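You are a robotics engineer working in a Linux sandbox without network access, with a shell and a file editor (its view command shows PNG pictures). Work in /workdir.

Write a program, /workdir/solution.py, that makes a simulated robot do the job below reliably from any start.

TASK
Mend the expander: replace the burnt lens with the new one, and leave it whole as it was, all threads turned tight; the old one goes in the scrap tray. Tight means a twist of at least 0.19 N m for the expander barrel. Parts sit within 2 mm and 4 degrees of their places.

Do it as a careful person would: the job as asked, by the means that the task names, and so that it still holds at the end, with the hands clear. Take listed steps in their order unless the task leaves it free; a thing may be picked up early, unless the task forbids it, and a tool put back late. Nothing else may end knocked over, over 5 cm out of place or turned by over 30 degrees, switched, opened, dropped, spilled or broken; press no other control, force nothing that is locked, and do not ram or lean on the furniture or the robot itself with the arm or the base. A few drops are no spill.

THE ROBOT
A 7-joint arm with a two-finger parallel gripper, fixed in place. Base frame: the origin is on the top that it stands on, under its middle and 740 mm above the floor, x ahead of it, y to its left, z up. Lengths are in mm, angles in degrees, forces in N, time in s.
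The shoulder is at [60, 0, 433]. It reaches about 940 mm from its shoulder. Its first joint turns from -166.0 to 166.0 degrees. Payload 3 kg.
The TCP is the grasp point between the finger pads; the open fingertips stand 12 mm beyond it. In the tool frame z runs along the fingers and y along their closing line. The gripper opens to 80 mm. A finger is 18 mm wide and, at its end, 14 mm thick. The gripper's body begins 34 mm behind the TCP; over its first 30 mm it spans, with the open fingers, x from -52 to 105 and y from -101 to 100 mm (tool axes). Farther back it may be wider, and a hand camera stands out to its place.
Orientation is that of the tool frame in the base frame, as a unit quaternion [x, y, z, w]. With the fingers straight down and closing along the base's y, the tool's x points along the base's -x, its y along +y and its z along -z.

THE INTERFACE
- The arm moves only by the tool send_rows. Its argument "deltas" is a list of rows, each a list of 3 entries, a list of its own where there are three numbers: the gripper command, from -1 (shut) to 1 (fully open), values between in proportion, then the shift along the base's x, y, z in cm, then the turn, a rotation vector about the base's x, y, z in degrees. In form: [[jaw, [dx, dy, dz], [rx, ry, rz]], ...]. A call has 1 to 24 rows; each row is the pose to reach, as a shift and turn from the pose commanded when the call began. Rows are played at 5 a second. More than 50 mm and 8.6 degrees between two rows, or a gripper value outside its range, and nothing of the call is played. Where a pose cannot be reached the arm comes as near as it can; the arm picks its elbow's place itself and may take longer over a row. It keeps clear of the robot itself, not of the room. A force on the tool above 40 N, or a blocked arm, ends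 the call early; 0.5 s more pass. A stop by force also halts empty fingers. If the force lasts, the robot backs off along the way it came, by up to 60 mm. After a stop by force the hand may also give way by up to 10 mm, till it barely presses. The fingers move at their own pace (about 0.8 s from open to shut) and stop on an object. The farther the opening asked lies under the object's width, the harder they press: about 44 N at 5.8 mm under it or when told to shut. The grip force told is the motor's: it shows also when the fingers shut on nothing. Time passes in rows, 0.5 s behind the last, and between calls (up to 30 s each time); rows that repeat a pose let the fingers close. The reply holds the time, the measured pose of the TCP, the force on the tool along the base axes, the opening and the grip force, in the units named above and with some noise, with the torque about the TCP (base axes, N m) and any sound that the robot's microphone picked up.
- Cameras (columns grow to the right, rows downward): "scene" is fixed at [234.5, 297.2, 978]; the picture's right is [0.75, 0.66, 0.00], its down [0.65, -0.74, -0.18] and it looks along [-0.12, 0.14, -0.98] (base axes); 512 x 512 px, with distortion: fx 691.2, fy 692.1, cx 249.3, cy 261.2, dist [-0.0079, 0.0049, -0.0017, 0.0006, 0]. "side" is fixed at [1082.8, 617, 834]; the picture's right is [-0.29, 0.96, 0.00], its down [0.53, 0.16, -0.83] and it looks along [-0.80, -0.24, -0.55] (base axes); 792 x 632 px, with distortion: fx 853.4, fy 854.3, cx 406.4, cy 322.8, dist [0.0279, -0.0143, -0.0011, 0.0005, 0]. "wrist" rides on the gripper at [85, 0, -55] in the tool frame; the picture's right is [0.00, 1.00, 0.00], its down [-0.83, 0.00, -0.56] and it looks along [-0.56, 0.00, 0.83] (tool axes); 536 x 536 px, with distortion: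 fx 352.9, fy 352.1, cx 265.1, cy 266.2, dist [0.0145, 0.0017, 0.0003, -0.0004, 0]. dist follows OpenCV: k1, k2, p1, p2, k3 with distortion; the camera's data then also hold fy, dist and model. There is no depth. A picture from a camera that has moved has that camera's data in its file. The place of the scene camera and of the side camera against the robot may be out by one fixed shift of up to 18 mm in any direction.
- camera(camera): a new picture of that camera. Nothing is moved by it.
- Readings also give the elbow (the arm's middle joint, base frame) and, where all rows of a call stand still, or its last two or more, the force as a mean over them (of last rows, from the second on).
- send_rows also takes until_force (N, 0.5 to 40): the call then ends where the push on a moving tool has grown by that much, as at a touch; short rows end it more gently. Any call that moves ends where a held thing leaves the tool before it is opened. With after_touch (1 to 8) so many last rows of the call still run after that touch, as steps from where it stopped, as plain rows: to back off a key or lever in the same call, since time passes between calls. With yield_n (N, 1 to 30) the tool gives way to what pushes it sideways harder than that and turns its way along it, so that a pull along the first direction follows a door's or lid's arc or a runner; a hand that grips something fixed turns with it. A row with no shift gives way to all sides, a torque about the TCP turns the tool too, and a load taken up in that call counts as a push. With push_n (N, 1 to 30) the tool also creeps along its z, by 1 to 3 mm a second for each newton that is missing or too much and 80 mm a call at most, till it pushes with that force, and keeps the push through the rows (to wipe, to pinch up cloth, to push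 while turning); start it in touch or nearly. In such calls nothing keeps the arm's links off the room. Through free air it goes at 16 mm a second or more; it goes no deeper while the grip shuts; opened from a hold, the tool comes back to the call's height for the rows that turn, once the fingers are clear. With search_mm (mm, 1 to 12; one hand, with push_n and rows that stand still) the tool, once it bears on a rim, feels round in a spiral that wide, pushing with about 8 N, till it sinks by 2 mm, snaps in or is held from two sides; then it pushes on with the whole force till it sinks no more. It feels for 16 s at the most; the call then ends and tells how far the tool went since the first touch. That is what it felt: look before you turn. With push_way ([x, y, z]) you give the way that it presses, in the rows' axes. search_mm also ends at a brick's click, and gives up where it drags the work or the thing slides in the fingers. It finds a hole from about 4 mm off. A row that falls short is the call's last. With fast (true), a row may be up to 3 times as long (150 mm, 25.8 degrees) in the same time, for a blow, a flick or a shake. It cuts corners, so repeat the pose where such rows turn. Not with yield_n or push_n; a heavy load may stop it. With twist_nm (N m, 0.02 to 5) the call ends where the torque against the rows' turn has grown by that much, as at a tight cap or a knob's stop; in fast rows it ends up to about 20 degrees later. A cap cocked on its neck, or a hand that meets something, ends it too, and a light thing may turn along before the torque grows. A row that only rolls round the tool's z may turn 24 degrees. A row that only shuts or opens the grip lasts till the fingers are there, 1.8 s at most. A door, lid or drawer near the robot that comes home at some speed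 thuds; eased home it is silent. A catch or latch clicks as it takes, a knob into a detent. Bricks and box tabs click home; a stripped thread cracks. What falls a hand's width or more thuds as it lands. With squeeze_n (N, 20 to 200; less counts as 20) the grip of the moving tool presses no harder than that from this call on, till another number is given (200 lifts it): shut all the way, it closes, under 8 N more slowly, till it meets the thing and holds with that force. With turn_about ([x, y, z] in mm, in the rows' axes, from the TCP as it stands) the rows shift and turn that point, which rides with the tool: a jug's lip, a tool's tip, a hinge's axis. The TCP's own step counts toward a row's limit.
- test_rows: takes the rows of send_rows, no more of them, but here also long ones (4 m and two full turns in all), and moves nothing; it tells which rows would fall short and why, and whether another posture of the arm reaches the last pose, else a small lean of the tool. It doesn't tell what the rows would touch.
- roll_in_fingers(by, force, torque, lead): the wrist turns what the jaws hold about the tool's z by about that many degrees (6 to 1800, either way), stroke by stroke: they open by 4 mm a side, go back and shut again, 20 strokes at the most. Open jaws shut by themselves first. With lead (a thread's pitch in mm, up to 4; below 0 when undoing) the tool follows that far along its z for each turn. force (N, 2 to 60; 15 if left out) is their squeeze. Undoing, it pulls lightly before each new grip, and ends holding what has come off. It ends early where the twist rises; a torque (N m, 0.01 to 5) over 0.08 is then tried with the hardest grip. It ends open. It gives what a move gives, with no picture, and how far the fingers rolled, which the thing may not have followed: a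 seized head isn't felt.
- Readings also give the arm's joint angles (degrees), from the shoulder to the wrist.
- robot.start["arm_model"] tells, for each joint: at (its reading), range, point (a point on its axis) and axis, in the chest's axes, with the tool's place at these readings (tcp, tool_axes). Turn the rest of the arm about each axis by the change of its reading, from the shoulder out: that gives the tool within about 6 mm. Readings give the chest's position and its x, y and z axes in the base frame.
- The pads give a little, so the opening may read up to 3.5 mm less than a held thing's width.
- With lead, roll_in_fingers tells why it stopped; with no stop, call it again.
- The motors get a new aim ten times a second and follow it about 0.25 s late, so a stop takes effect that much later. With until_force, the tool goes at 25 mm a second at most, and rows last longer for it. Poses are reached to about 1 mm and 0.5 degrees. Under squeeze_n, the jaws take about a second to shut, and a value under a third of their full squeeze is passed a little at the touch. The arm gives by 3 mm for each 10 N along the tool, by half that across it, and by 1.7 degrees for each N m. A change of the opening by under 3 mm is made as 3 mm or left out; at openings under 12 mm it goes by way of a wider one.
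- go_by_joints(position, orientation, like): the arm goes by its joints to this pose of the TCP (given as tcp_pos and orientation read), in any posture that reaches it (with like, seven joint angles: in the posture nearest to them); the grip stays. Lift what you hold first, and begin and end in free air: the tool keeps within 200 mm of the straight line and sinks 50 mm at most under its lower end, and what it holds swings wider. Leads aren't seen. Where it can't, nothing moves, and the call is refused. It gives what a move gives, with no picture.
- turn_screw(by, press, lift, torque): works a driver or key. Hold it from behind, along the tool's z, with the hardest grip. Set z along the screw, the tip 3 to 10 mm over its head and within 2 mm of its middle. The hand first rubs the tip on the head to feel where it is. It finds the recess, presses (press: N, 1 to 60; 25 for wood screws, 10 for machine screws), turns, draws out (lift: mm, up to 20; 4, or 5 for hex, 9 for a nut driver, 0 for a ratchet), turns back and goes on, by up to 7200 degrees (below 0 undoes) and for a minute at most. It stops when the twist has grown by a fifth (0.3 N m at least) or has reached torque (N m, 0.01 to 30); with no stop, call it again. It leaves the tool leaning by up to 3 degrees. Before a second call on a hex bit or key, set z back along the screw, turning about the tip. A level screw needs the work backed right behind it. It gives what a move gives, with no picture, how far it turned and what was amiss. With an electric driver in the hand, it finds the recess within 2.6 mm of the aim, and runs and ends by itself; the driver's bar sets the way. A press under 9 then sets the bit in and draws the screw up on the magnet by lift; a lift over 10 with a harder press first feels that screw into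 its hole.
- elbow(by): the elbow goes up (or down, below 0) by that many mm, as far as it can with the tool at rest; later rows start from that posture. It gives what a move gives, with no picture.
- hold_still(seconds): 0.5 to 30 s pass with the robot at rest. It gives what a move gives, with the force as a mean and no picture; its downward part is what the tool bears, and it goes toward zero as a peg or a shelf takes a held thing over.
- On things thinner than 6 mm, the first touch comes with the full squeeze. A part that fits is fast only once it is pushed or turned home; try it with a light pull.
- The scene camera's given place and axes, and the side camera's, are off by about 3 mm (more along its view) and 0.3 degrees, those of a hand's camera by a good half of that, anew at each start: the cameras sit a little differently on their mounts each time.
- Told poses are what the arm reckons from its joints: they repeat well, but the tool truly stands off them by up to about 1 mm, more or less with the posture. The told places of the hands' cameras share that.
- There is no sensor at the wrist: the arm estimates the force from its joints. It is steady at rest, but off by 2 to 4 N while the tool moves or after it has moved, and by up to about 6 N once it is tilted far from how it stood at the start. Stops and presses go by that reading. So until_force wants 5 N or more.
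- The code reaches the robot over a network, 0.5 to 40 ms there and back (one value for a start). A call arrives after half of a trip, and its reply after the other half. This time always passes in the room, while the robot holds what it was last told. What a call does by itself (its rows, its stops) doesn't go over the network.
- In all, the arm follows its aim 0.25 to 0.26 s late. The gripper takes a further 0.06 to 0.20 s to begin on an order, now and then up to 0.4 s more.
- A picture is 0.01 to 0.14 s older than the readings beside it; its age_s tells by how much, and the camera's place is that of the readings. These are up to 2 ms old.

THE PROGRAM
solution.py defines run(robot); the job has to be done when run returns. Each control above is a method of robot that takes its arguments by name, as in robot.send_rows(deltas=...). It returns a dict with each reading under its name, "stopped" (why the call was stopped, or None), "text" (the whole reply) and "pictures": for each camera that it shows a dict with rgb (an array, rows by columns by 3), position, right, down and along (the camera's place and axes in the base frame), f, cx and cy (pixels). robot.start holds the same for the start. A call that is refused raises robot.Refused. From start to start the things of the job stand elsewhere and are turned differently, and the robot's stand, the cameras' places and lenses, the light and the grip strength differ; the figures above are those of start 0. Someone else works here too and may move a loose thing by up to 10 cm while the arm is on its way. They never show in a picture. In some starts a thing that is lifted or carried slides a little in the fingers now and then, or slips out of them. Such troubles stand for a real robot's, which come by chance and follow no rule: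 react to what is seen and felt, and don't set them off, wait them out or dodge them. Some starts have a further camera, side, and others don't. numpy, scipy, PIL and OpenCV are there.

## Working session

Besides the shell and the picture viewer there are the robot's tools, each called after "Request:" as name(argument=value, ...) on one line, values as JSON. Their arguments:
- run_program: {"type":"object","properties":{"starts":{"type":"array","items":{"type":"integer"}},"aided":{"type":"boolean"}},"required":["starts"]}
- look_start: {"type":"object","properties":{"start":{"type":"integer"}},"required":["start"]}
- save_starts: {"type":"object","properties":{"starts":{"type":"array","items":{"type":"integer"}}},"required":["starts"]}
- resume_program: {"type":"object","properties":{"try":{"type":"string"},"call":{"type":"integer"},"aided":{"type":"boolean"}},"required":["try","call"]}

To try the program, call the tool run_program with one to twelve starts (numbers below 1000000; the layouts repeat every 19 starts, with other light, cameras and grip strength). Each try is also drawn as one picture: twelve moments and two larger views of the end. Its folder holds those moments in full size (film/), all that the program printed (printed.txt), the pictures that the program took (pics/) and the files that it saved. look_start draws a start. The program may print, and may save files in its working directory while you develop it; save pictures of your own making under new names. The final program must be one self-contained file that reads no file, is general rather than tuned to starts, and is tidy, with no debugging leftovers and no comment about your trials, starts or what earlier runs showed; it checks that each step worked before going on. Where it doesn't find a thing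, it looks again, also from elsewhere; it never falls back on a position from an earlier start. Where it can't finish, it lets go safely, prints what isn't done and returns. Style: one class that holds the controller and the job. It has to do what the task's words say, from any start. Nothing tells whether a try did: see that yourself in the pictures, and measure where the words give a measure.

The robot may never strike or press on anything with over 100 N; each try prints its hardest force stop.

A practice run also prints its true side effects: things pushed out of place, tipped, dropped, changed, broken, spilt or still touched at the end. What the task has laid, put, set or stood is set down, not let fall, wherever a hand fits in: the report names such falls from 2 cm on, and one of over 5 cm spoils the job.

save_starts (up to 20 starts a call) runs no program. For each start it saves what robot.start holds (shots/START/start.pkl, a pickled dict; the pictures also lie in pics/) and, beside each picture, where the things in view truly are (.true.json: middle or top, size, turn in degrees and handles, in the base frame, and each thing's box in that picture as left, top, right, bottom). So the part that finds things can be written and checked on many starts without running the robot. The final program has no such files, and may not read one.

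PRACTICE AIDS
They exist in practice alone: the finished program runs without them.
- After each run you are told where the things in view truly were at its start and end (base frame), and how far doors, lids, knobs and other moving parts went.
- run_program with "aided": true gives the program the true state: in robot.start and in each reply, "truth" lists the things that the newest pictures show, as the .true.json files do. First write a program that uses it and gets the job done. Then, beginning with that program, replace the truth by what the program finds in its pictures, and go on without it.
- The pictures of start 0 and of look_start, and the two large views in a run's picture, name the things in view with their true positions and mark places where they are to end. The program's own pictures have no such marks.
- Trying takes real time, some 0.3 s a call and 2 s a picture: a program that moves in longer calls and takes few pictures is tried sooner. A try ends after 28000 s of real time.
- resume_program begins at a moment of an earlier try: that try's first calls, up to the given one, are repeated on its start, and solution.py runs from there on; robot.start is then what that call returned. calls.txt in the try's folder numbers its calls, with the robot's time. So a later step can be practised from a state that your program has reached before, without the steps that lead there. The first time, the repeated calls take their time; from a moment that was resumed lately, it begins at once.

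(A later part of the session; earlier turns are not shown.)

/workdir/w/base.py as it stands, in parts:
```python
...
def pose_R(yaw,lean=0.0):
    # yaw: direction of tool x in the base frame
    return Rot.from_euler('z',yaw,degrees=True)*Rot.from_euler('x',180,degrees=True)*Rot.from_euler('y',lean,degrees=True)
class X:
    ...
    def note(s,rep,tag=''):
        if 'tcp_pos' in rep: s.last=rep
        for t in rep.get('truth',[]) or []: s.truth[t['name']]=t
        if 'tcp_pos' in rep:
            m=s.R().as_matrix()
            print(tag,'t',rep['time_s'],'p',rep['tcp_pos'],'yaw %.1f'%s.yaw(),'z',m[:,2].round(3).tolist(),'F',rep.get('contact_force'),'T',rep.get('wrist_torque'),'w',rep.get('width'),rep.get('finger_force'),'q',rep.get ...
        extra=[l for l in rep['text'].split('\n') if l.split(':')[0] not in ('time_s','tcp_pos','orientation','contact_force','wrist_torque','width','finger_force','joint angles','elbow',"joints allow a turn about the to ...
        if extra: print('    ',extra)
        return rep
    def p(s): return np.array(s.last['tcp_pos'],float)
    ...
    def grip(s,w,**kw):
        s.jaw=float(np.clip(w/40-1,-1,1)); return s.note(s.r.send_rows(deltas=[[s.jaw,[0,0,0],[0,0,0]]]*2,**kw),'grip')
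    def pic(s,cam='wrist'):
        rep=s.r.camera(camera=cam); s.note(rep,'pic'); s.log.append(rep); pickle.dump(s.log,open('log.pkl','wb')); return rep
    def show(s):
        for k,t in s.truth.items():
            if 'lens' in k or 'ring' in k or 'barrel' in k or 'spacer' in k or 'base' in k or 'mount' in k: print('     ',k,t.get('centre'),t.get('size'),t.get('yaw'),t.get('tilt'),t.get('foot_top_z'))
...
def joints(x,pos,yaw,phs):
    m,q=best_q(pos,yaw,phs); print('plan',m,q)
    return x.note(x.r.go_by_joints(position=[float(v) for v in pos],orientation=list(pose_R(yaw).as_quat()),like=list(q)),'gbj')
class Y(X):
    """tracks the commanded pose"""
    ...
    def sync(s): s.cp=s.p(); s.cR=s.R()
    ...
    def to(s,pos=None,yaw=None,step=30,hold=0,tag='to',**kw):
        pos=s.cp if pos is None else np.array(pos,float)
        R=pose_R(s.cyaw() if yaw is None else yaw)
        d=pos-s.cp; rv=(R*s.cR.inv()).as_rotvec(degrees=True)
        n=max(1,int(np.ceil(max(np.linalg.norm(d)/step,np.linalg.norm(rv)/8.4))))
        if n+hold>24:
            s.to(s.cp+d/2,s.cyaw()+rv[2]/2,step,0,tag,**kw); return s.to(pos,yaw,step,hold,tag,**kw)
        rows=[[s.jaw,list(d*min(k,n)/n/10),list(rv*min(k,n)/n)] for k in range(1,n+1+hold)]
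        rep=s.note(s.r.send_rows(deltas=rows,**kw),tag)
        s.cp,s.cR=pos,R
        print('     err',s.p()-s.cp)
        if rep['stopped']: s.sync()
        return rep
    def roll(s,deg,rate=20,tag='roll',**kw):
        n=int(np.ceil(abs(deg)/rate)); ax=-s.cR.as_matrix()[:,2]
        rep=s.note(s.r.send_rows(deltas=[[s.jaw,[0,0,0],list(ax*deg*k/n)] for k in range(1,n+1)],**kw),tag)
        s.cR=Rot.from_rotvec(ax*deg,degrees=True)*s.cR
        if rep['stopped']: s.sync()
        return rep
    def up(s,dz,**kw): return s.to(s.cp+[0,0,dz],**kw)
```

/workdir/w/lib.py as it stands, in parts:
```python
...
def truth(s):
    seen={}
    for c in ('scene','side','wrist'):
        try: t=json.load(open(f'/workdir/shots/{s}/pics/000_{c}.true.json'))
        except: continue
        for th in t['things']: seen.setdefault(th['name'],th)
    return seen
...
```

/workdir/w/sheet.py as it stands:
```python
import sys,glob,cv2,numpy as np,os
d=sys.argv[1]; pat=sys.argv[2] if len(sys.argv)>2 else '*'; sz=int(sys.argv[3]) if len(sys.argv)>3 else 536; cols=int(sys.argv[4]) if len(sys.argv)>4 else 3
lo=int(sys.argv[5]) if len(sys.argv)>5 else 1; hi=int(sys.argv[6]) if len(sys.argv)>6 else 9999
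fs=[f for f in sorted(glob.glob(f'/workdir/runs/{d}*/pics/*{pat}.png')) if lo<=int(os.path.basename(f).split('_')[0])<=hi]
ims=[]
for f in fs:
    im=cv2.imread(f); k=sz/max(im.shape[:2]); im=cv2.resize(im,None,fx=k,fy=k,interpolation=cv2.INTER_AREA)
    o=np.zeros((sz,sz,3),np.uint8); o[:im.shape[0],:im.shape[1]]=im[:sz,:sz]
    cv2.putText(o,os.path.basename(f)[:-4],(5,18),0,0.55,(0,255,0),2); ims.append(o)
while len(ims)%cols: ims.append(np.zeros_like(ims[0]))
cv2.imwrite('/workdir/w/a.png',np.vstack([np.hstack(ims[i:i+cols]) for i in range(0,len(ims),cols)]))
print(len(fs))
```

View /workdir/w/a.png

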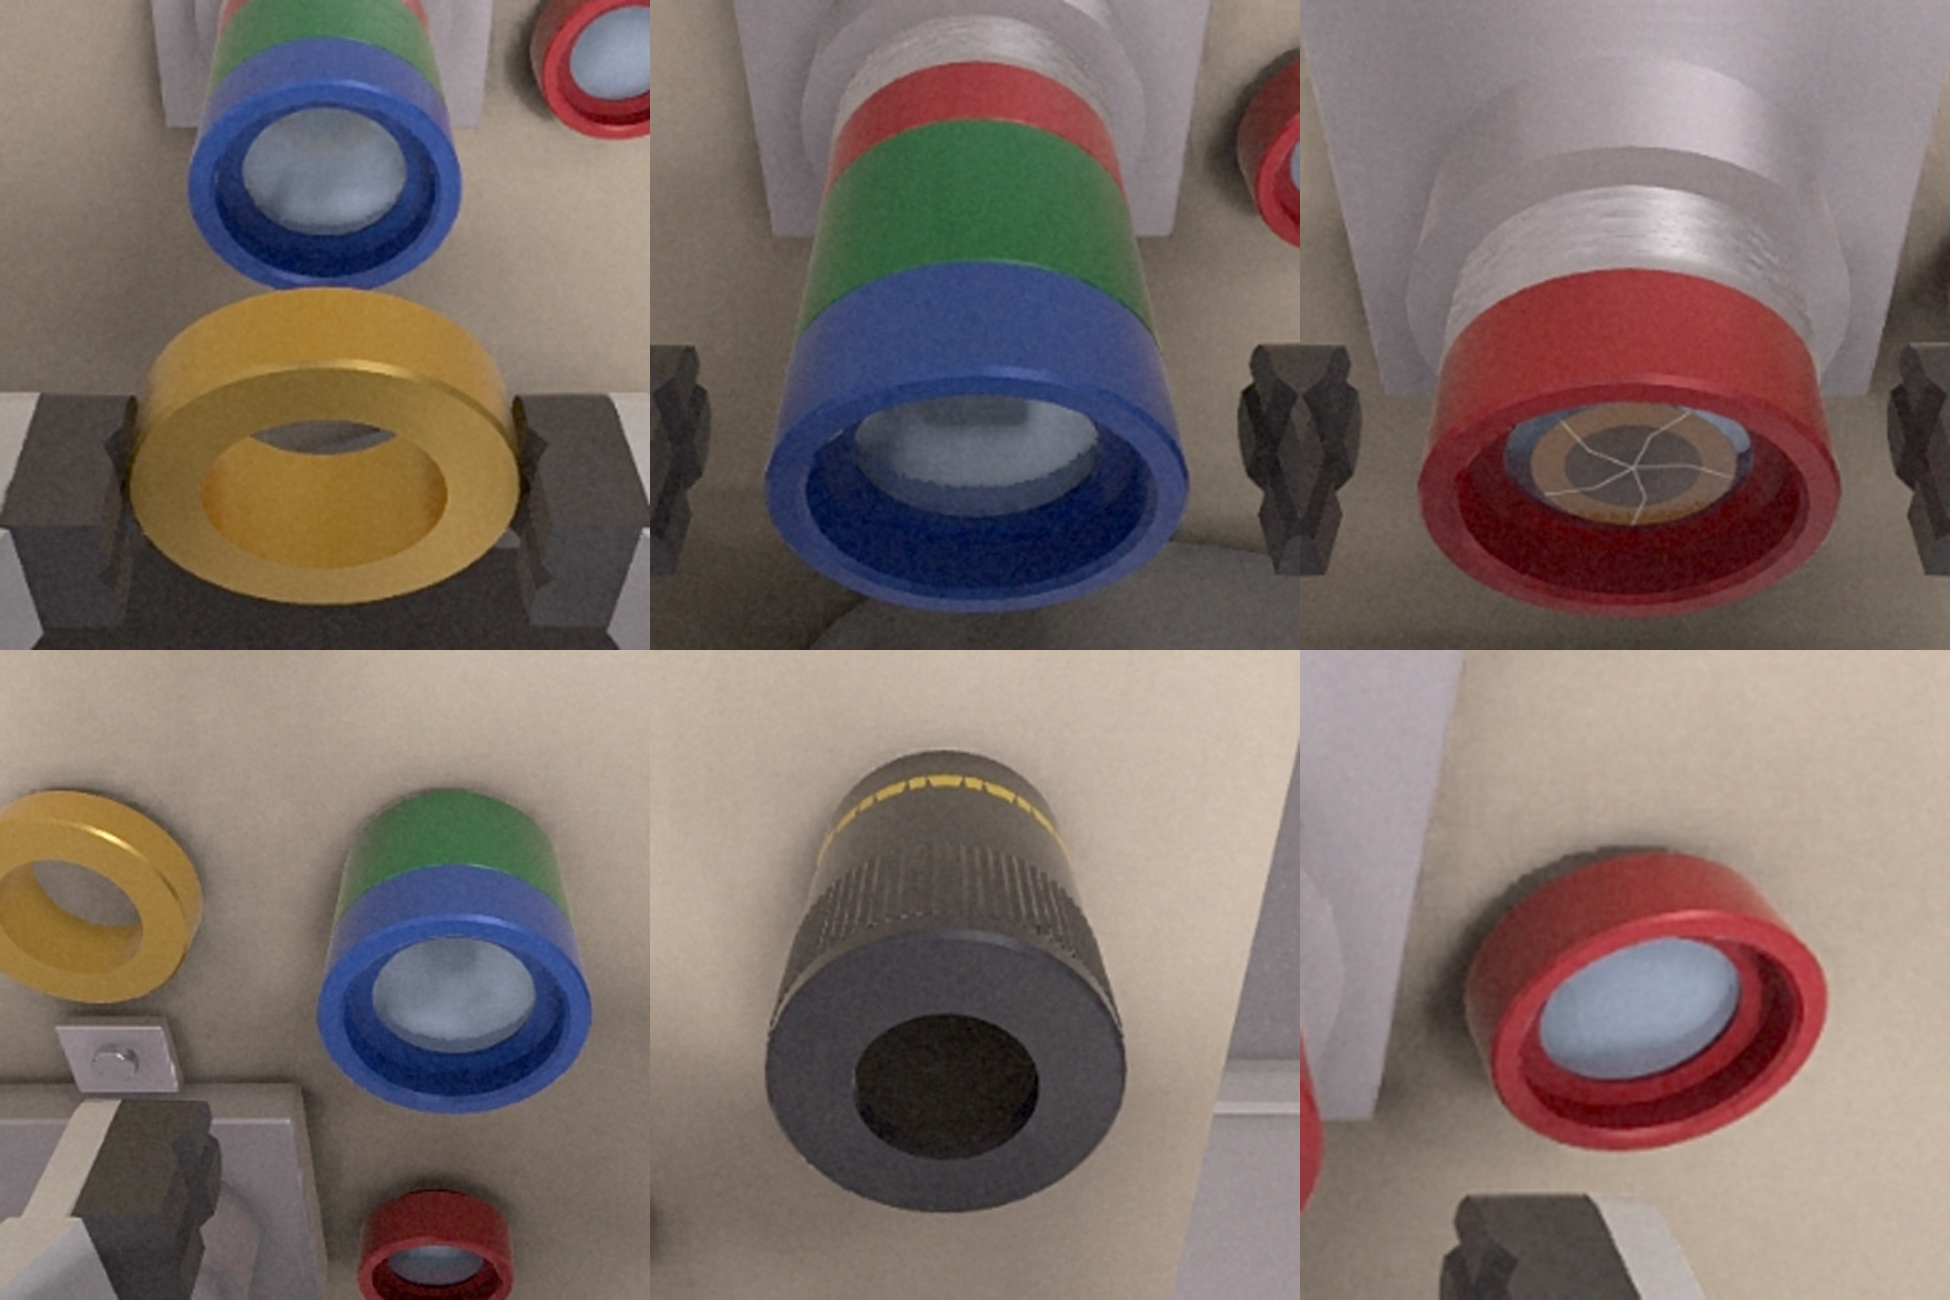

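```bash
cd /workdir; python3 - <<'E'
import re
s=open('/workdir/w/base.py').read()
s=s.replace("""'q',rep.get('joint angles'),'stop',rep['stopped'],list(rep.get('pictures',{})))""","""'q',[int(v) for v in rep.get('joint angles')],(rep['stopped'] or '')[:70])""")
s=s.replace("""if l.split(':')[0] not in (""","""if not l.startswith('stop') and l.split(':')[0] not in ('mean force',""")
s=s.replace("        print('     err',s.p()-s.cp)\n","")
open('/workdir/w/base.py','w').write(s)
E
cat w/kin0.py w/base.py > solution.py; cat >> solution.py <<'E'
def run(robot):
    x=Y(robot); x.jaw=-1
    c=np.array([280,47.])
    x.to([320,-170,175],0); x.to([320,-170,63],0)
    x.up(-10,step=2,until_force=6,tag='touch')
    x.grip(80); x.up(70)
    x.to([*c,130]); x.grip(62); x.to([*c,76],step=15)
    x.grip(0,squeeze_n=30); x.pic(); x.up(12,step=4); x.pic(); x.up(25); x.pic(); x.show()
    x.to([400,-50,113]); x.to([400,-50,32]); x.up(-10,step=2,until_force=6,tag='touch'); x.grip(62); x.up(70); x.pic(); x.show()
    x.to([*c,96]); x.pic(); x.to([*c,56],step=15); x.grip(0,squeeze_n=25); x.pic(); x.up(12,step=4); x.pic(); x.up(28); x.pic(); x.show()
    x.to([480,92,60]); x.to([480,92,28]); x.up(-10,step=2,until_force=6,tag='touch'); x.grip(62); x.up(60); x.pic(); x.show()
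    x.to([*c,96]); x.pic(); x.to([*c,56]); x.pic(); x.to([*c,80]);
    x.to([262,-25,80],-60); x.pic(); x.to([262,-25,19],-60,step=15); x.pic(); x.grip(0,squeeze_n=25); x.up(70); x.to([*c,90],0); x.pic(); x.show()
    for dx in (0,0.7,1.4,2.1,2.8,-1.4,-2.1):
        x.to([c[0]+dx,c[1],64],hold=2,tag='above %.1f'%dx)
        x.up(-10,step=1,until_force=6,tag='touch'); x.pic()
        x.to([c[0]+dx,c[1],64],step=3)
    x.show()
E
```

```text
(no output)
```

Request:
resume_program(try="005_start2", call=63, aided=true)

```text
start 2: the program ran to its end; ended at 174 s after 76 calls; force stops 0; side effects: exp lens is still touched; picture: runs/007_start2/film.png
truly, at the start (base frame, mm): new lens middle [262.0, -25.0, 9.0], turned 94.0 degrees; output lens middle [280.0, 47.0, 83.0], turned 0.0 degrees; pressure ring middle [280.0, 47.0, 95.0], turned 0.0 degrees; expander barrel middle [280.0, 47.0, 69.0], turned 0.0 degrees; exp scrap top [495.0, 92.0, 4.0], turned -2.0 degrees; scrap tray middle [495.0, 92.0, 13.0], turned -2.0 degrees; slotted post middle [635.0, 157.0, 55.0], turned -2.0 degrees; guard roof middle [670.0, 12.0, 16.0], turned 0.0 degrees; beam dump middle [725.0, 157.0, 18.0], turned 0.0 degrees
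truly, at the end (base frame, mm): new lens middle [278.0, 47.0, 54.0], turned 154.0 degrees; spacer tube middle [400.0, -50.0, 15.0], turned 0.0 degrees; output lens middle [400.0, -50.0, 33.0], turned 0.0 degrees; pressure ring middle [400.0, -50.0, 45.0], turned 0.0 degrees; expander barrel middle [321.0, -171.0, 39.0], turned 90.0 degrees; burnt lens middle [481.0, 92.0, 13.0], turned -6.0 degrees; exp scrap top [495.0, 92.0, 4.0], turned -2.0 degrees; scrap tray middle [495.0, 92.0, 13.0], turned -2.0 degrees; expander leaflet middle [165.0, 327.0, 133.0], turned -12.0 degrees; slotted post middle [635.0, 157.0, 55.0], turned -2.0 degrees; guard roof middle [670.0, 12.0, 16.0], turned 0.0 degrees
, -59] 
touch t 160.6 p [282.1, 47.0, 60.8] yaw -0.2 z [-0.002, 0.0, -1.0] F [-0.7, 0.6, -2.0] T [0.01, 0.07, -0.01] w 41.0 26.0 q [-24, 33, 15, 155, -131, 11, -59] stopped in row 5: the force on the tool changed by as much as was aske
to t 161.6 p [281.8, 47.0, 63.8] yaw -0.2 z [-0.002, 0.0, -1.0] F [-1.7, -0.1, -3.0] T [0.07, -0.02, -0.02] w 41.0 26.2 q [-24, 32, 15, 156, -131, 10, -59] 
above 2.8 t 162.7 p [281.9, 47.0, 63.7] yaw -0.2 z [-0.002, 0.0, -1.0] F [-1.6, -0.1, -2.8] T [0.06, -0.02, -0.02] w 41.0 25.8 q [-24, 32, 15, 156, -131, 10, -59] 
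touch t 164.3 p [283.0, 47.1, 60.6] yaw -0.2 z [-0.002, 0.0, -1.0] F [-2.0, -0.5, -1.2] T [0.09, -0.04, -0.02] w 41.0 26.4 q [-24, 33, 15, 155, -131, 11, -59] stopped in row 5: the force on the tool changed by as much as was aske
to t 165.3 p [282.3, 47.0, 63.5] yaw -0.2 z [0.006, 0.004, -1.0] F [-2.8, -0.2, -2.9] T [0.11, -0.14, -0.07] w 41.0 26.3 q [-25, 32, 16, 156, -132, 11, -58] 
above -1.4 t 166.4 p [278.5, 46.8, 63.8] yaw -0.2 z [0.006, 0.004, -1.0] F [0.2, -0.7, -2.7] T [0.19, 0.21, 0.01] w 41.0 26.0 q [-25, 32, 16, 156, -133, 11, -57] 
touch t 169.0 p [278.9, 46.7, 55.7] yaw -0.2 z [0.006, 0.004, -1.0] F [0.7, -1.0, -1.3] T [0.17, 0.25, -0.04] w 41.0 26.5 q [-26, 34, 16, 155, -134, 12, -57] stopped in row 10: the force on the tool changed by as much as was ask
to t 170.2 p [277.8, 46.7, 64.0] yaw -0.1 z [0.002, -0.0, -1.0] F [-1.2, 0.5, -2.1] T [0.0, 0.03, 0.0] w 41.0 26.5 q [-25, 32, 16, 156, -132, 11, -58] 
above -2.1 t 171.3 p [277.8, 46.7, 63.9] yaw -0.1 z [0.002, -0.0, -1.0] F [-1.3, 0.4, -2.1] T [0.02, 0.03, -0.01] w 41.0 25.0 q [-25, 32, 16, 156, -132, 11, -58] 
touch t 173.3 p [277.7, 46.8, 59.9] yaw -0.1 z [0.002, -0.0, -1.0] F [-1.0, 1.4, -0.7] T [-0.06, 0.06, 0.02] w 41.0 26.2 q [-25, 33, 16, 156, -133, 12, -58] stopped in row 7: the force on the tool changed by as much as was aske
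to t 174.3 p [277.5, 46.8, 63.7] yaw -0.1 z [0.002, -0.0, -1.0] F [-0.9, 1.1, -3.7] T [-0.07, 0.11, -0.03] w 41.0 26.5 q [-25, 32, 16, 156, -132, 11, -58] 
      new lens [278.0, 47.0, 54.0] [42.0, 42.0, 18.0] 154.0 0 [45.0, 63.0]
      spacer tube [400.0, -50.0, 15.0] [42.0, 42.0, 29.0] 0.0 0 [0.0, 29.0]
      output lens [400.0, -50.0, 33.0] [42.0, 42.0, 18.0] 0.0 0 [24.0, 42.0]
      pressure ring [400.0, -50.0, 45.0] [42.0, 42.0, 15.0] 0.0 0 [37.0, 52.0]
      expander barrel [321.0, -171.0, 39.0] [54.0, 54.0, 77.0] 90.0 0 [0.0, 77.0]
      burnt lens [481.0, 92.0, 13.0] [42.0, 42.0, 18.0] -6.0 0 [4.0, 22.0]
```

```bash
cd /workdir; grep -e '^touch' -e '^above' -e '^grip' runs/007_start2/printed.txt | sed 's/ q \[[^]]*\]//; s/ z \[[^]]*\]//; s/ T \[[^]]*\]//' | cut -c1-110; python3 w/sheet.py 007 'wrist' 320 6 81 150; cat runs/007_start2/calls.txt | tail -5
```

```text
touch t 100.4 p [320.1, -170.6, 57.6] yaw -0.0 F [-0.7, 1.6, -1.8] w 53.8 40.2 stopped in row 5: the force on 
grip t 101.6 p [320.3, -170.6, 57.4] yaw -0.0 F [-1.0, 1.8, 0.1] w 79.8 0.1 
grip t 106.2 p [280.1, 47.2, 130.0] yaw -0.1 F [0.3, -0.6, -1.6] w 61.8 0.0 
grip t 109.2 p [280.2, 47.5, 75.7] yaw -0.0 F [-0.6, 2.3, 1.3] w 41.6 26.8 
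touch t 115.7 p [400.1, -49.8, 25.6] yaw -0.0 F [-0.9, -0.4, 0.2] w 41.6 26.5 stopped in row 5: the force on t
grip t 117.1 p [400.2, -49.8, 25.6] yaw -0.0 F [-0.9, -0.5, 0.4] w 61.8 0.0 
grip t 123.2 p [279.6, 47.4, 55.5] yaw 0.1 F [-1.5, -1.8, -0.8] w 41.0 26.3 
touch t 129.6 p [480.1, 91.7, 22.5] yaw 0.1 F [-0.2, 0.3, -0.7] w 40.9 24.7 stopped in row 5: the force on the
grip t 130.9 p [480.1, 91.7, 22.5] yaw 0.1 F [-0.3, 0.4, -1.1] w 61.8 0.1 
grip t 141.3 p [261.7, -24.6, 18.7] yaw -59.9 F [-1.0, -0.2, 0.8] w 41.0 26.9 
above 0.0 t 145.7 p [279.7, 47.4, 63.9] yaw -0.2 F [-0.2, 1.3, -0.5] w 41.0 26.4 
touch t 148.6 p [279.7, 47.4, 55.7] yaw -0.1 F [0.1, 1.4, 3.3] w 41.0 26.0 stopped in row 10: the force on the
above 0.7 t 150.9 p [280.9, 47.0, 63.9] yaw -0.2 F [-0.8, 0.9, -1.5] w 41.0 26.1 
touch t 153.1 p [280.4, 47.1, 59.0] yaw -0.2 F [-0.5, 0.6, 0.4] w 41.0 25.8 stopped in row 8: the force on the
above 1.4 t 155.2 p [281.9, 47.3, 64.0] yaw -0.2 F [0.0, 0.8, -2.8] w 41.0 26.1 
touch t 156.8 p [282.1, 46.9, 60.8] yaw -0.2 F [0.5, 0.3, -1.6] w 41.0 26.5 stopped in row 5: the force on the
above 2.1 t 158.9 p [281.2, 46.9, 63.8] yaw -0.2 F [-0.2, 0.6, -3.0] w 41.0 26.4 
touch t 160.6 p [282.1, 47.0, 60.8] yaw -0.2 F [-0.7, 0.6, -2.0] w 41.0 26.0 stopped in row 5: the force on th
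above 2.8 t 162.7 p [281.9, 47.0, 63.7] yaw -0.2 F [-1.6, -0.1, -2.8] w 41.0 25.8 
touch t 164.3 p [283.0, 47.1, 60.6] yaw -0.2 F [-2.0, -0.5, -1.2] w 41.0 26.4 stopped in row 5: the force on t
above -1.4 t 166.4 p [278.5, 46.8, 63.8] yaw -0.2 F [0.2, -0.7, -2.7] w 41.0 26.0 
touch t 169.0 p [278.9, 46.7, 55.7] yaw -0.2 F [0.7, -1.0, -1.3] w 41.0 26.5 stopped in row 10: the force on t
above -2.1 t 171.3 p [277.8, 46.7, 63.9] yaw -0.1 F [-1.3, 0.4, -2.1] w 41.0 25.0 
touch t 173.3 p [277.7, 46.8, 59.9] yaw -0.1 F [-1.0, 1.4, -0.7] w 41.0 26.2 stopped in row 7: the force on th
18
135 170.2 s send_rows
136 171.3 s send_rows
137 173.3 s send_rows
138 173.3 s camera
139 174.3 s send_rows
```

View /workdir/w/a.png

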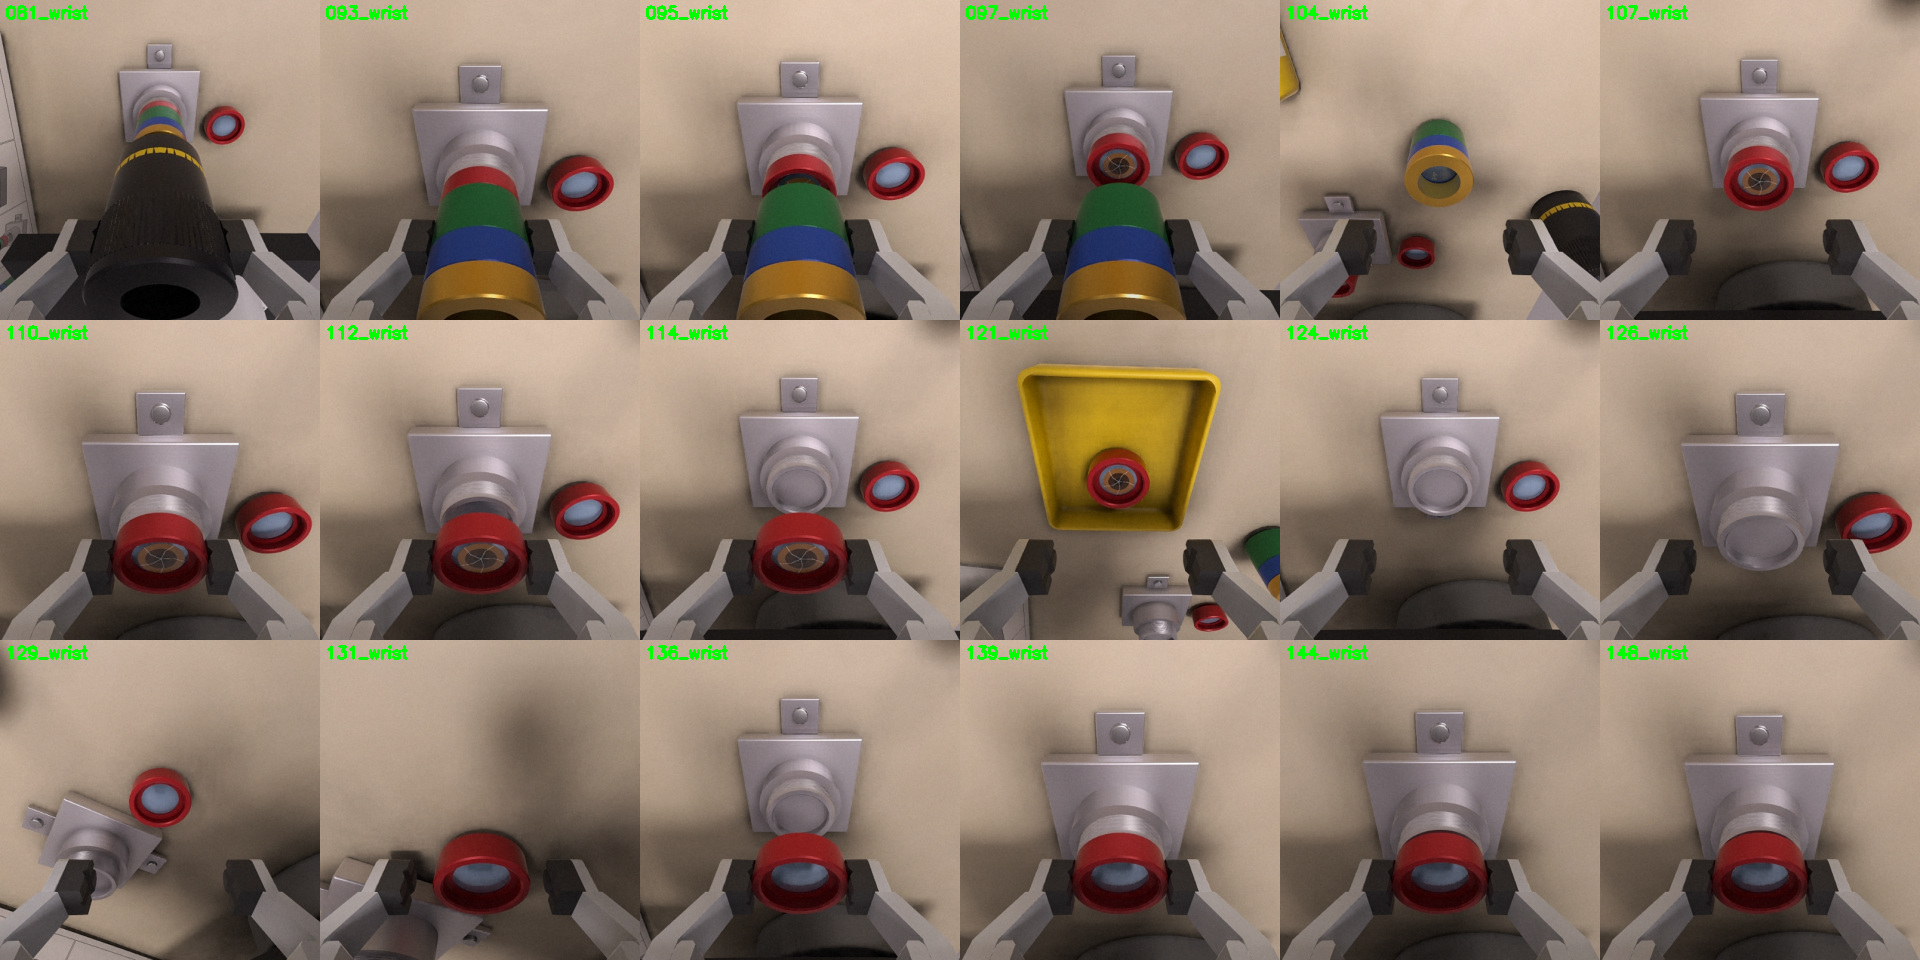

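```bash
cd /workdir; cat w/kin0.py w/base.py > solution.py; cat >> solution.py <<'E'
def run(robot):
    x=Y(robot); x.jaw=-1
    c=np.array([280,47.])
    def press(n,**kw):
        x.note(robot.send_rows(deltas=[[x.jaw,[0,0,0],[0,0,0]]]*n,**kw),'press'); x.sync()
    for dx,dy,mode in ((1.0,0,'push'),(1.7,0,'push'),(-0.8,1.5,'push'),(1.7,0,'search'),(-3.2,0,'search'),(-0.8,2.5,'search'),(0.7,0,'plain')):
        print('==',dx,dy,mode)
        x.to([c[0]+dx,c[1]+dy,64],0,hold=2,tag='above')
        x.up(-10,step=1,until_force=6,tag='touch')
        if mode=='push': press(10,push_n=10)
        if mode=='search': press(4,push_n=10,search_mm=3)
        if mode=='plain': x.up(-4,step=1,hold=2)
        x.pic()
        x.to([*x.p()[:2],64],0,step=3)
    x.to([279.2,47,64],0); x.up(-10,step=1,until_force=6,tag='touch'); x.grip(62); x.up(40); x.pic(); x.show()
    x.to([400,-50,96]); x.pic(); x.to([400,-50,26],step=15); x.grip(0,squeeze_n=30); x.up(90); x.to([*c,116]); x.pic(); x.to([*c,84],hold=2)
    x.up(-11,step=1,until_force=6,tag='touch'); press(4,push_n=10,search_mm=3); x.pic(); x.grip(62); x.up(60); x.pic(); x.show()
    x.grip(80); x.to([320.5,-170.7,136]); x.pic(); x.to([320.5,-170.7,57.5],step=15); x.grip(0,squeeze_n=40); x.up(115); x.to([*c,172.5]); x.pic(); x.show()
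E
```

```text
(no output)
```

Request:
resume_program(try="007_start2", call=139, aided=true)

```text
start 2: the program ran to its end; ended at 280 s after 62 calls; force stops 0; side effects: exp barrel is still touched; picture: runs/008_start2/film.png
truly, at the start (base frame, mm): new lens middle [262.0, -25.0, 9.0], turned 94.0 degrees; output lens middle [280.0, 47.0, 83.0], turned 0.0 degrees; pressure ring middle [280.0, 47.0, 95.0], turned 0.0 degrees; expander barrel middle [280.0, 47.0, 69.0], turned 0.0 degrees; exp scrap top [495.0, 92.0, 4.0], turned -2.0 degrees; scrap tray middle [495.0, 92.0, 13.0], turned -2.0 degrees; slotted post middle [635.0, 157.0, 55.0], turned -2.0 degrees; guard roof middle [670.0, 12.0, 16.0], turned 0.0 degrees; beam dump middle [725.0, 157.0, 18.0], turned 0.0 degrees
truly, at the end (base frame, mm): new lens middle [280.0, 47.0, 46.0], turned 158.0 degrees; spacer tube middle [281.0, 48.0, 65.0], turned -1.0 degrees; output lens middle [280.0, 48.0, 83.0], turned 3.0 degrees; pressure ring middle [280.0, 48.0, 95.0], turned 3.0 degrees; expander barrel middle [313.0, -135.0, 154.0], turned 90.0 degrees; burnt lens middle [481.0, 91.0, 13.0], turned 0.0 degrees; exp scrap top [495.0, 92.0, 4.0], turned -2.0 degrees; scrap tray middle [495.0, 92.0, 13.0], turned -2.0 degrees; guard roof middle [670.0, 12.0, 16.0], turned 0.0 degrees; slotted post middle [635.0, 157.0, 55.0], turned -2.0 degrees
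 [-0.014, 0.008, -1.0] F [-6.6, -2.9, 3.9] T [0.09, 0.01, 0.03] w 41.6 26.0 q [-22, 29, 14, 157, -128, 8, -64] 
     ['the tool went since the first touch: [0.6, 1.8, -2.5]']
grip t 268.6 p [280.8, 48.3, 74.7] yaw 2.7 z [-0.014, 0.008, -1.0] F [-1.6, 0.0, 0.0] T [0.09, -0.05, -0.03] w 61.6 0.0 q [-22, 29, 13, 157, -128, 8, -64] 
to t 269.6 p [282.1, 48.4, 132.3] yaw 2.9 z [0.0, -0.006, -1.0] F [-0.4, -1.3, -0.5] T [0.14, -0.01, -0.05] w 61.6 0.0 q [-9, 12, 0, 167, -104, 0, -88] 
      new lens [280.0, 47.0, 46.0] [42.0, 42.0, 18.0] 158.0 0 [37.0, 55.0]
      spacer tube [281.0, 48.0, 65.0] [42.0, 42.0, 29.0] -1.0 0 [50.0, 79.0]
      output lens [280.0, 48.0, 83.0] [42.0, 42.0, 18.0] 3.0 0 [74.0, 92.0]
      pressure ring [280.0, 48.0, 95.0] [42.0, 42.0, 15.0] 3.0 0 [87.0, 102.0]
      expander barrel [321.0, -171.0, 39.0] [54.0, 54.0, 77.0] 90.0 0 [0.0, 77.0]
      burnt lens [481.0, 91.0, 13.0] [42.0, 42.0, 18.0] 0.0 0 [4.0, 22.0]
grip t 270.8 p [282.1, 48.3, 132.2] yaw 2.9 z [0.002, -0.006, -1.0] F [-0.3, -1.4, -0.3] T [0.15, 0.0, -0.05] w 79.6 0.2 q [-9, 12, 0, 167, -104, 0, -88] 
to t 273.1 p [321.6, -171.4, 133.6] yaw 2.9 z [0.002, -0.004, -1.0] F [-0.5, 0.0, -0.8] T [-0.04, -0.01, 0.04] w 79.6 0.0 q [-52, 13, 7, 165, -48, 2, -180] 
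to t 274.9 p [321.8, -171.7, 55.0] yaw 2.7 z [0.002, -0.004, -1.0] F [-0.9, 1.1, -1.1] T [-0.01, 0.06, 0.0] w 79.6 0.1 q [-16, 37, -26, 155, -58, -18, -163] 
grip t 276.6 p [322.0, -171.6, 55.3] yaw 2.9 z [0.002, -0.004, -1.0] F [-1.1, 1.1, -2.3] T [-0.07, 0.0, -0.01] w 53.8 40.1 q [-16, 37, -26, 155, -58, -18, -164] 
to t 278.2 p [321.7, -171.0, 171.2] yaw 2.9 z [0.004, -0.002, -1.0] F [-0.9, 0.2, -3.3] T [0.0, 0.01, -0.12] w 53.8 40.1 q [-81, 2, 44, 170, -10, 7, -208] 
to t 280.0 p [315.2, -134.7, 170.5] yaw 3.0 z [0.006, -0.002, -1.0] F [0.3, -1.1, -2.8] T [0.14, 0.1, 0.03] w 53.8 40.0 q [-128, 3, 91, 173, -31, 7, -189] 
     ["out of reach, approached as far as the arm can: row 2 (row 2: the arm would meet the robot's body; short by 18.0 mm and 0.0 degrees)"]
      new lens [280.0, 47.0, 46.0] [42.0, 42.0, 18.0] 158.0 0 [37.0, 55.0]
      spacer tube [281.0, 48.0, 65.0] [42.0, 42.0, 29.0] -1.0 0 [50.0, 79.0]
      output lens [280.0, 48.0, 83.0] [42.0, 42.0, 18.0] 3.0 0 [74.0, 92.0]
      pressure ring [280.0, 48.0, 95.0] [42.0, 42.0, 15.0] 3.0 0 [87.0, 102.0]
      expander barrel [313.0, -135.0, 154.0] [54.0, 54.0, 77.0] 90.0 0 [115.0, 193.0]
      burnt lens [481.0, 91.0, 13.0] [42.0, 42.0, 18.0] 0.0 0 [4.0, 22.0]
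```

```bash
cd /workdir; grep -v '^      ' runs/008_start2/printed.txt | sed 's/ T \[[^]]*\]//; s/ w [0-9. ]*q/ q/' | cut -c1-170 | sed -n '1,62p' | grep -v '^to t 1[0-9][0-9]'
```

```text
start t 174.8 p [277.3, 47.0, 63.5] yaw -0.1 z [-0.006, -0.004, -1.0] F [-1.4, -0.2, -1.4] q [-25, 32, 16, 156, -131, 11, -59] 
== 1.0 0 push
above t 176.0 p [280.5, 47.2, 63.8] yaw -0.1 z [0.004, 0.002, -1.0] F [-2.5, 0.1, -1.4] q [-25, 32, 16, 156, -131, 11, -59] 
touch t 178.1 p [280.3, 47.2, 59.0] yaw -0.1 z [0.004, 0.002, -1.0] F [-1.4, -0.7, -0.2] q [-25, 33, 16, 155, -132, 12, -58] stopped in row 8: the force on the tool chang
press t 180.7 p [279.8, 47.2, 55.5] yaw 0.0 z [0.002, 0.0, -1.0] F [-4.9, -0.3, 10.1] q [-25, 34, 16, 155, -132, 12, -58] 
== 1.7 0 push
above t 183.0 p [282.8, 47.5, 61.5] yaw -0.1 z [0.004, 0.002, -1.0] F [-0.9, -0.3, -1.0] q [-25, 32, 16, 155, -131, 11, -59] 
touch t 184.1 p [282.8, 47.4, 60.5] yaw -0.1 z [0.004, 0.002, -1.0] F [-0.4, -0.1, -0.1] q [-25, 33, 16, 155, -131, 11, -59] stopped in row 3: the force on the tool chang
press t 186.7 p [282.8, 47.5, 60.3] yaw -0.1 z [0.006, 0.004, -1.0] F [-1.0, -0.6, 9.5] q [-25, 33, 16, 155, -132, 11, -58] 
== -0.8 1.5 push
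above t 188.8 p [279.4, 47.9, 60.3] yaw 0.5 z [-0.002, -0.0, -1.0] F [0.1, -0.8, -0.4] q [-25, 33, 16, 156, -131, 11, -59] 
touch t 190.2 p [279.5, 47.6, 58.3] yaw 0.5 z [-0.002, -0.002, -1.0] F [-0.6, -0.5, -0.8] q [-25, 33, 16, 155, -132, 12, -59] stopped in row 5: the force on the tool chan
press t 192.8 p [279.4, 47.6, 55.4] yaw 0.5 z [-0.002, -0.0, -1.0] F [-0.3, -3.5, 11.8] q [-25, 34, 16, 155, -132, 12, -58] 
== 1.7 0 search
above t 195.1 p [281.6, 47.5, 61.1] yaw -0.1 z [-0.002, 0.0, -1.0] F [-1.0, 1.1, -1.7] q [-24, 32, 16, 155, -131, 11, -59] 
touch t 196.1 p [281.5, 47.4, 60.4] yaw -0.1 z [-0.002, 0.0, -1.0] F [-0.9, 0.8, -0.8] q [-25, 33, 16, 155, -131, 11, -59] stopped in row 2: the force on the tool changed
press t 203.3 p [279.5, 47.6, 55.7] yaw 0.7 z [0.0, -0.006, -1.0] F [-0.7, -2.2, -1.7] q [-25, 34, 16, 155, -132, 12, -58] stopped in row 4: it sank and bears again, or i
     ['the tool went since the first touch: [-2.2, 0.3, -4.5]']
to t 204.5 p [279.3, 47.6, 63.4] yaw 0.3 z [-0.004, 0.002, -1.0] F [0.1, 0.1, -3.3] q [-24, 32, 16, 156, -131, 11, -59] 
== -3.2 0 search
above t 205.6 p [277.1, 46.8, 63.6] yaw 0.2 z [-0.004, 0.002, -1.0] F [-0.1, -0.2, -3.4] q [-25, 32, 16, 156, -132, 11, -59] 
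touch t 207.6 p [277.3, 46.9, 59.8] yaw 0.3 z [-0.002, 0.002, -1.0] F [3.4, 0.6, -1.4] q [-25, 33, 16, 156, -132, 12, -58] stopped in row 7: the force on the tool changed
press t 213.2 p [278.9, 46.2, 55.5] yaw 1.4 z [0.002, 0.004, -1.0] F [0.4, 1.9, -0.2] q [-25, 34, 16, 155, -134, 12, -58] stopped in row 4: it sank and bears again, or is
     ['the tool went since the first touch: [0.9, -1.0, -3.6]']
to t 214.4 p [279.1, 46.2, 64.2] yaw 0.1 z [0.004, 0.006, -1.0] F [-0.8, 0.3, -3.1] q [-25, 32, 16, 156, -132, 11, -58] 
== -0.8 2.5 search
above t 215.5 p [279.2, 49.3, 63.8] yaw 0.2 z [0.002, 0.006, -1.0] F [-0.7, -0.1, -2.4] q [-25, 32, 16, 156, -132, 11, -58] 
touch t 217.5 p [279.1, 48.3, 59.5] yaw 0.2 z [0.002, 0.006, -1.0] F [0.1, 0.7, -1.4] q [-25, 33, 16, 155, -133, 12, -58] stopped in row 7: the force on the tool changed 
press t 224.7 p [279.8, 46.4, 55.4] yaw 1.9 z [-0.008, 0.002, -1.0] F [0.7, 1.5, -2.0] q [-24, 34, 15, 155, -132, 11, -60] stopped in row 4: it sank and bears again, or i
     ['the tool went since the first touch: [0.6, -2.0, -3.8]']
to t 225.9 p [279.6, 46.4, 64.0] yaw -0.1 z [0.004, -0.004, -1.0] F [-0.8, -0.4, -5.2] q [-25, 32, 16, 156, -132, 11, -58] 
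== 0.7 0 plain
above t 227.0 p [280.3, 46.7, 63.8] yaw -0.1 z [0.004, -0.002, -1.0] F [-1.0, -0.3, -4.6] q [-24, 32, 16, 156, -131, 11, -58] 
touch t 229.2 p [279.7, 47.0, 58.8] yaw -0.1 z [0.004, -0.002, -1.0] F [-1.3, -0.1, -3.9] q [-25, 33, 16, 155, -132, 12, -58] stopped in row 9: the force on the tool chan
to t 231.0 p [279.9, 47.2, 55.6] yaw 0.0 z [-0.004, -0.0, -1.0] F [-4.7, -2.6, 1.6] q [-25, 34, 16, 155, -132, 12, -58] 
to t 232.4 p [281.4, 47.0, 63.4] yaw 0.0 z [-0.002, -0.0, -1.0] F [-1.0, -1.1, -4.6] q [-24, 32, 15, 156, -131, 11, -59] 
to t 233.1 p [280.2, 46.7, 63.2] yaw 0.0 z [-0.002, -0.0, -1.0] F [-0.4, -1.2, -4.0] q [-24, 32, 15, 156, -131, 11, -59] 
touch t 235.8 p [279.8, 46.8, 55.5] yaw 0.0 z [0.0, 0.0, -1.0] F [-0.4, -1.5, -1.4] q [-25, 34, 16, 155, -132, 12, -58] stopped in row 10: the force on the tool changed b
grip t 237.1 p [279.8, 46.8, 55.5] yaw 0.0 z [-0.002, -0.0, -1.0] F [-1.0, -1.6, -1.8] q [-25, 34, 16, 155, -132, 12, -58] 
to t 238.0 p [279.9, 46.8, 95.7] yaw 0.0 z [0.0, 0.0, -1.0] F [-0.4, 0.3, -3.2] q [-20, 23, 12, 160, -125, 6, -64] 
to t 239.9 p [400.1, -50.0, 96.1] yaw 0.2 z [-0.004, 0.004, -1.0] F [-2.4, 0.3, -0.4] q [19, 38, -39, 139, -110, -25, -81] 
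to t 241.5 p [400.1, -50.1, 25.6] yaw 0.1 z [-0.006, 0.004, -1.0] F [-2.3, -0.8, -0.9] q [4, 43, -23, 144, -71, -16, -121] 
grip t 243.2 p [400.5, -49.4, 25.4] yaw 0.1 z [-0.006, 0.004, -1.0] F [-2.5, -0.7, -1.8] q [4, 43, -23, 144, -72, -16, -121] 
to t 244.5 p [400.1, -50.1, 116.0] yaw 0.2 z [-0.006, 0.004, -1.0] F [-0.9, 0.9, -3.1] q [-35, 20, 14, 157, -56, 5, -146] 
to t 246.2 p [279.9, 46.8, 115.8] yaw 0.1 z [-0.006, 0.002, -1.0] F [-0.7, -1.0, -2.5] q [-17, 18, 7, 163, -116, 2, -73] 
to t 247.6 p [280.8, 47.0, 84.2] yaw 0.2 z [-0.006, 0.004, -1.0] F [-0.3, -0.6, -3.1] q [-23, 27, 14, 158, -126, 7, -63] 
touch t 249.9 p [280.1, 46.7, 77.1] yaw 0.2 z [-0.006, 0.004, -1.0] F [-1.5, -1.3, -0.1] q [-24, 28, 15, 157, -128, 9, -62] stopped in row 9: the force on the tool change
press t 267.0 p [280.7, 48.4, 74.5] yaw 2.7 z [-0.014, 0.008, -1.0] F [-6.6, -2.9, 3.9] q [-22, 29, 14, 157, -128, 8, -64] 
     ['the tool went since the first touch: [0.6, 1.8, -2.5]']
grip t 268.6 p [280.8, 48.3, 74.7] yaw 2.7 z [-0.014, 0.008, -1.0] F [-1.6, 0.0, 0.0] q [-22, 29, 13, 157, -128, 8, -64] 
to t 269.6 p [282.1, 48.4, 132.3] yaw 2.9 z [0.0, -0.006, -1.0] F [-0.4, -1.3, -0.5] q [-9, 12, 0, 167, -104, 0, -88] 
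grip t 270.8 p [282.1, 48.3, 132.2] yaw 2.9 z [0.002, -0.006, -1.0] F [-0.3, -1.4, -0.3] q [-9, 12, 0, 167, -104, 0, -88] 
to t 273.1 p [321.6, -171.4, 133.6] yaw 2.9 z [0.002, -0.004, -1.0] F [-0.5, 0.0, -0.8] q [-52, 13, 7, 165, -48, 2, -180] 
to t 274.9 p [321.8, -171.7, 55.0] yaw 2.7 z [0.002, -0.004, -1.0] F [-0.9, 1.1, -1.1] q [-16, 37, -26, 155, -58, -18, -163] 
grip t 276.6 p [322.0, -171.6, 55.3] yaw 2.9 z [0.002, -0.004, -1.0] F [-1.1, 1.1, -2.3] q [-16, 37, -26, 155, -58, -18, -164] 
to t 278.2 p [321.7, -171.0, 171.2] yaw 2.9 z [0.004, -0.002, -1.0] F [-0.9, 0.2, -3.3] q [-81, 2, 44, 170, -10, 7, -208] 
to t 280.0 p [315.2, -134.7, 170.5] yaw 3.0 z [0.006, -0.002, -1.0] F [0.3, -1.1, -2.8] q [-128, 3, 91, 173, -31, 7, -189] 
     ["out of reach, approached as far as the arm can: row 2 (row 2: the arm would meet the robot's body; short by 18.0 mm and 0.0 degrees)"]
```

```bash
cd /workdir; tail -2 runs/008_start2/calls.txt; cat w/kin0.py w/base.py > solution.py; cat >> solution.py <<'E'
def run(robot):
    x=Y(robot); x.jaw=-1
    c=np.array([279.7,47.])
    joints(x,[c[0],c[1],175],0,range(90,166,5)); x.cp=np.array([c[0],c[1],175.]); x.cR=pose_R(0)
    x.pic(); x.show()
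    for dx,dy in ((0,0),(1.5,0),(3,0),(-1.5,0),(-3,0)):
        print('==',dx,dy)
        x.to([c[0]+dx,c[1]+dy,162],0,hold=2,tag='above')
        rep=x.up(-16,step=1,until_force=6,tag='touch'); x.pic(); print(x.truth['expander barrel'])
        x.to([*x.p()[:2],162],0,step=4)
    x.to([c[0],c[1],162],0,hold=2,tag='above')
    x.up(-60,step=3,until_force=6,tag='touch')
    x.up(-20,step=1,until_force=6,tag='touch'); x.pic(); x.show()
E
```

```text
200 280.0 s send_rows
201 280.1 s camera
```

Request:
resume_program(try="008_start2", call=201, aided=true)

```text
start 2: the program crashed; ended at 269 s after 1 calls; force stops 0; side effects: exp barrel is still touched; picture: runs/009_start2/film.png
truly, at the start (base frame, mm): new lens middle [262.0, -25.0, 9.0], turned 94.0 degrees; output lens middle [280.0, 47.0, 83.0], turned 0.0 degrees; pressure ring middle [280.0, 47.0, 95.0], turned 0.0 degrees; expander barrel middle [280.0, 47.0, 69.0], turned 0.0 degrees; exp scrap top [495.0, 92.0, 4.0], turned -2.0 degrees; scrap tray middle [495.0, 92.0, 13.0], turned -2.0 degrees; slotted post middle [635.0, 157.0, 55.0], turned -2.0 degrees; guard roof middle [670.0, 12.0, 16.0], turned 0.0 degrees; beam dump middle [725.0, 157.0, 18.0], turned 0.0 degrees
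truly, at the end (base frame, mm): new lens middle [280.0, 48.0, 46.0], turned 158.0 degrees; spacer tube middle [280.0, 48.0, 65.0], turned 1.0 degrees; output lens middle [280.0, 48.0, 83.0], turned 1.0 degrees; pressure ring middle [280.0, 48.0, 95.0], turned 1.0 degrees; expander barrel middle [312.0, -133.0, 154.0], turned 90.0 degrees; burnt lens middle [481.0, 91.0, 13.0], turned 0.0 degrees; exp scrap top [495.0, 92.0, 4.0], turned -2.0 degrees; scrap tray middle [495.0, 92.0, 13.0], turned -2.0 degrees; guard roof middle [670.0, 12.0, 16.0], turned 0.0 degrees; slotted post middle [635.0, 157.0, 55.0], turned -2.0 degrees
start t 268.8 p [312.4, -133.0, 173.6] yaw 1.4 z [0.008, -0.014, -1.0] F [-0.9, -1.1, -2.7] T [0.14, 0.04, 0.0] w 53.8 40.0 q [-140, 4, 101, 173, -39, 8, -182] 
plan 15.49458294198132 [  48.65   11.5   -46.67  158.2  -148.51  -16.12  -27.92]
Traceback (most recent call last):
  File "solution.py", line 124, in run
    joints(x,[c[0],c[1],175],0,range(90,166,5)); x.cp=np.array([c[0],c[1],175.]); x.cR=pose_R(0)
    ~~~~~~^^^^^^^^^^^^^^^^^^^^^^^^^^^^^^^^^^^^^
  File "solution.py", line 94, in joints
    return x.note(x.r.go_by_joints(position=[float(v) for v in pos],orientation=list(pose_R(yaw).as_quat()),like=list(q)),'gbj')
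                  ~~~~~~~~~~~~~~~~^^^^^^^^^^^^^^^^^^^^^^^^^^^^^^^^^^^^^^^^^^^^^^^^^^^^^^^^^^^^^^^^^^^^^^^^^^^^^^^^^^^^^^^
Refused: it found no way there; nothing moved
```

```bash
cd /workdir; cat w/kin0.py w/base.py > solution.py; cat >> solution.py <<'E'
def run(robot):
    x=Y(robot); x.jaw=-1
    c=np.array([279.7,47.]); x.cp=np.array([280,47,175.]); x.cR=pose_R(0)
    for dx,dy in ((0,0),(1.5,0),(3,0),(-1.5,0),(-3,0)):
        print('==',dx,dy)
        x.to([c[0]+dx,c[1]+dy,164],0,hold=2,tag='above')
        rep=x.up(-16,step=1,until_force=6,tag='touch'); x.pic(); print('      ',x.truth['expander barrel']['centre'],x.truth['expander barrel']['tilt'],x.truth['pressure ring'])
        x.to([*x.p()[:2],164],0,step=4)
    x.to([c[0],c[1],164],0,hold=2,tag='above')
    x.up(-60,step=3,until_force=6,tag='touch')
    x.up(-20,step=1,until_force=6,tag='touch'); x.pic(); x.show()
    x.grip(66); x.pic(); x.show()
    x.to([*c,91],0); x.roll(90)
    for i in range(10):
        x.grip(0,squeeze_n=30)
        x.up(-1.5)
        rep=x.roll(-180,rate=12,twist_nm=0.3,tag='screw'); x.pic(); print('      ',x.truth['expander barrel'])
        if rep['stopped']: break
        x.up(1.0)
        x.grip(66)
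        x.roll(180)
E
sed -i "s/        if 'tcp_pos' in rep:\$/        if 'tcp_pos' in rep and tag!='pic':/" w/base.py solution.py
```

```text
(no output)
```

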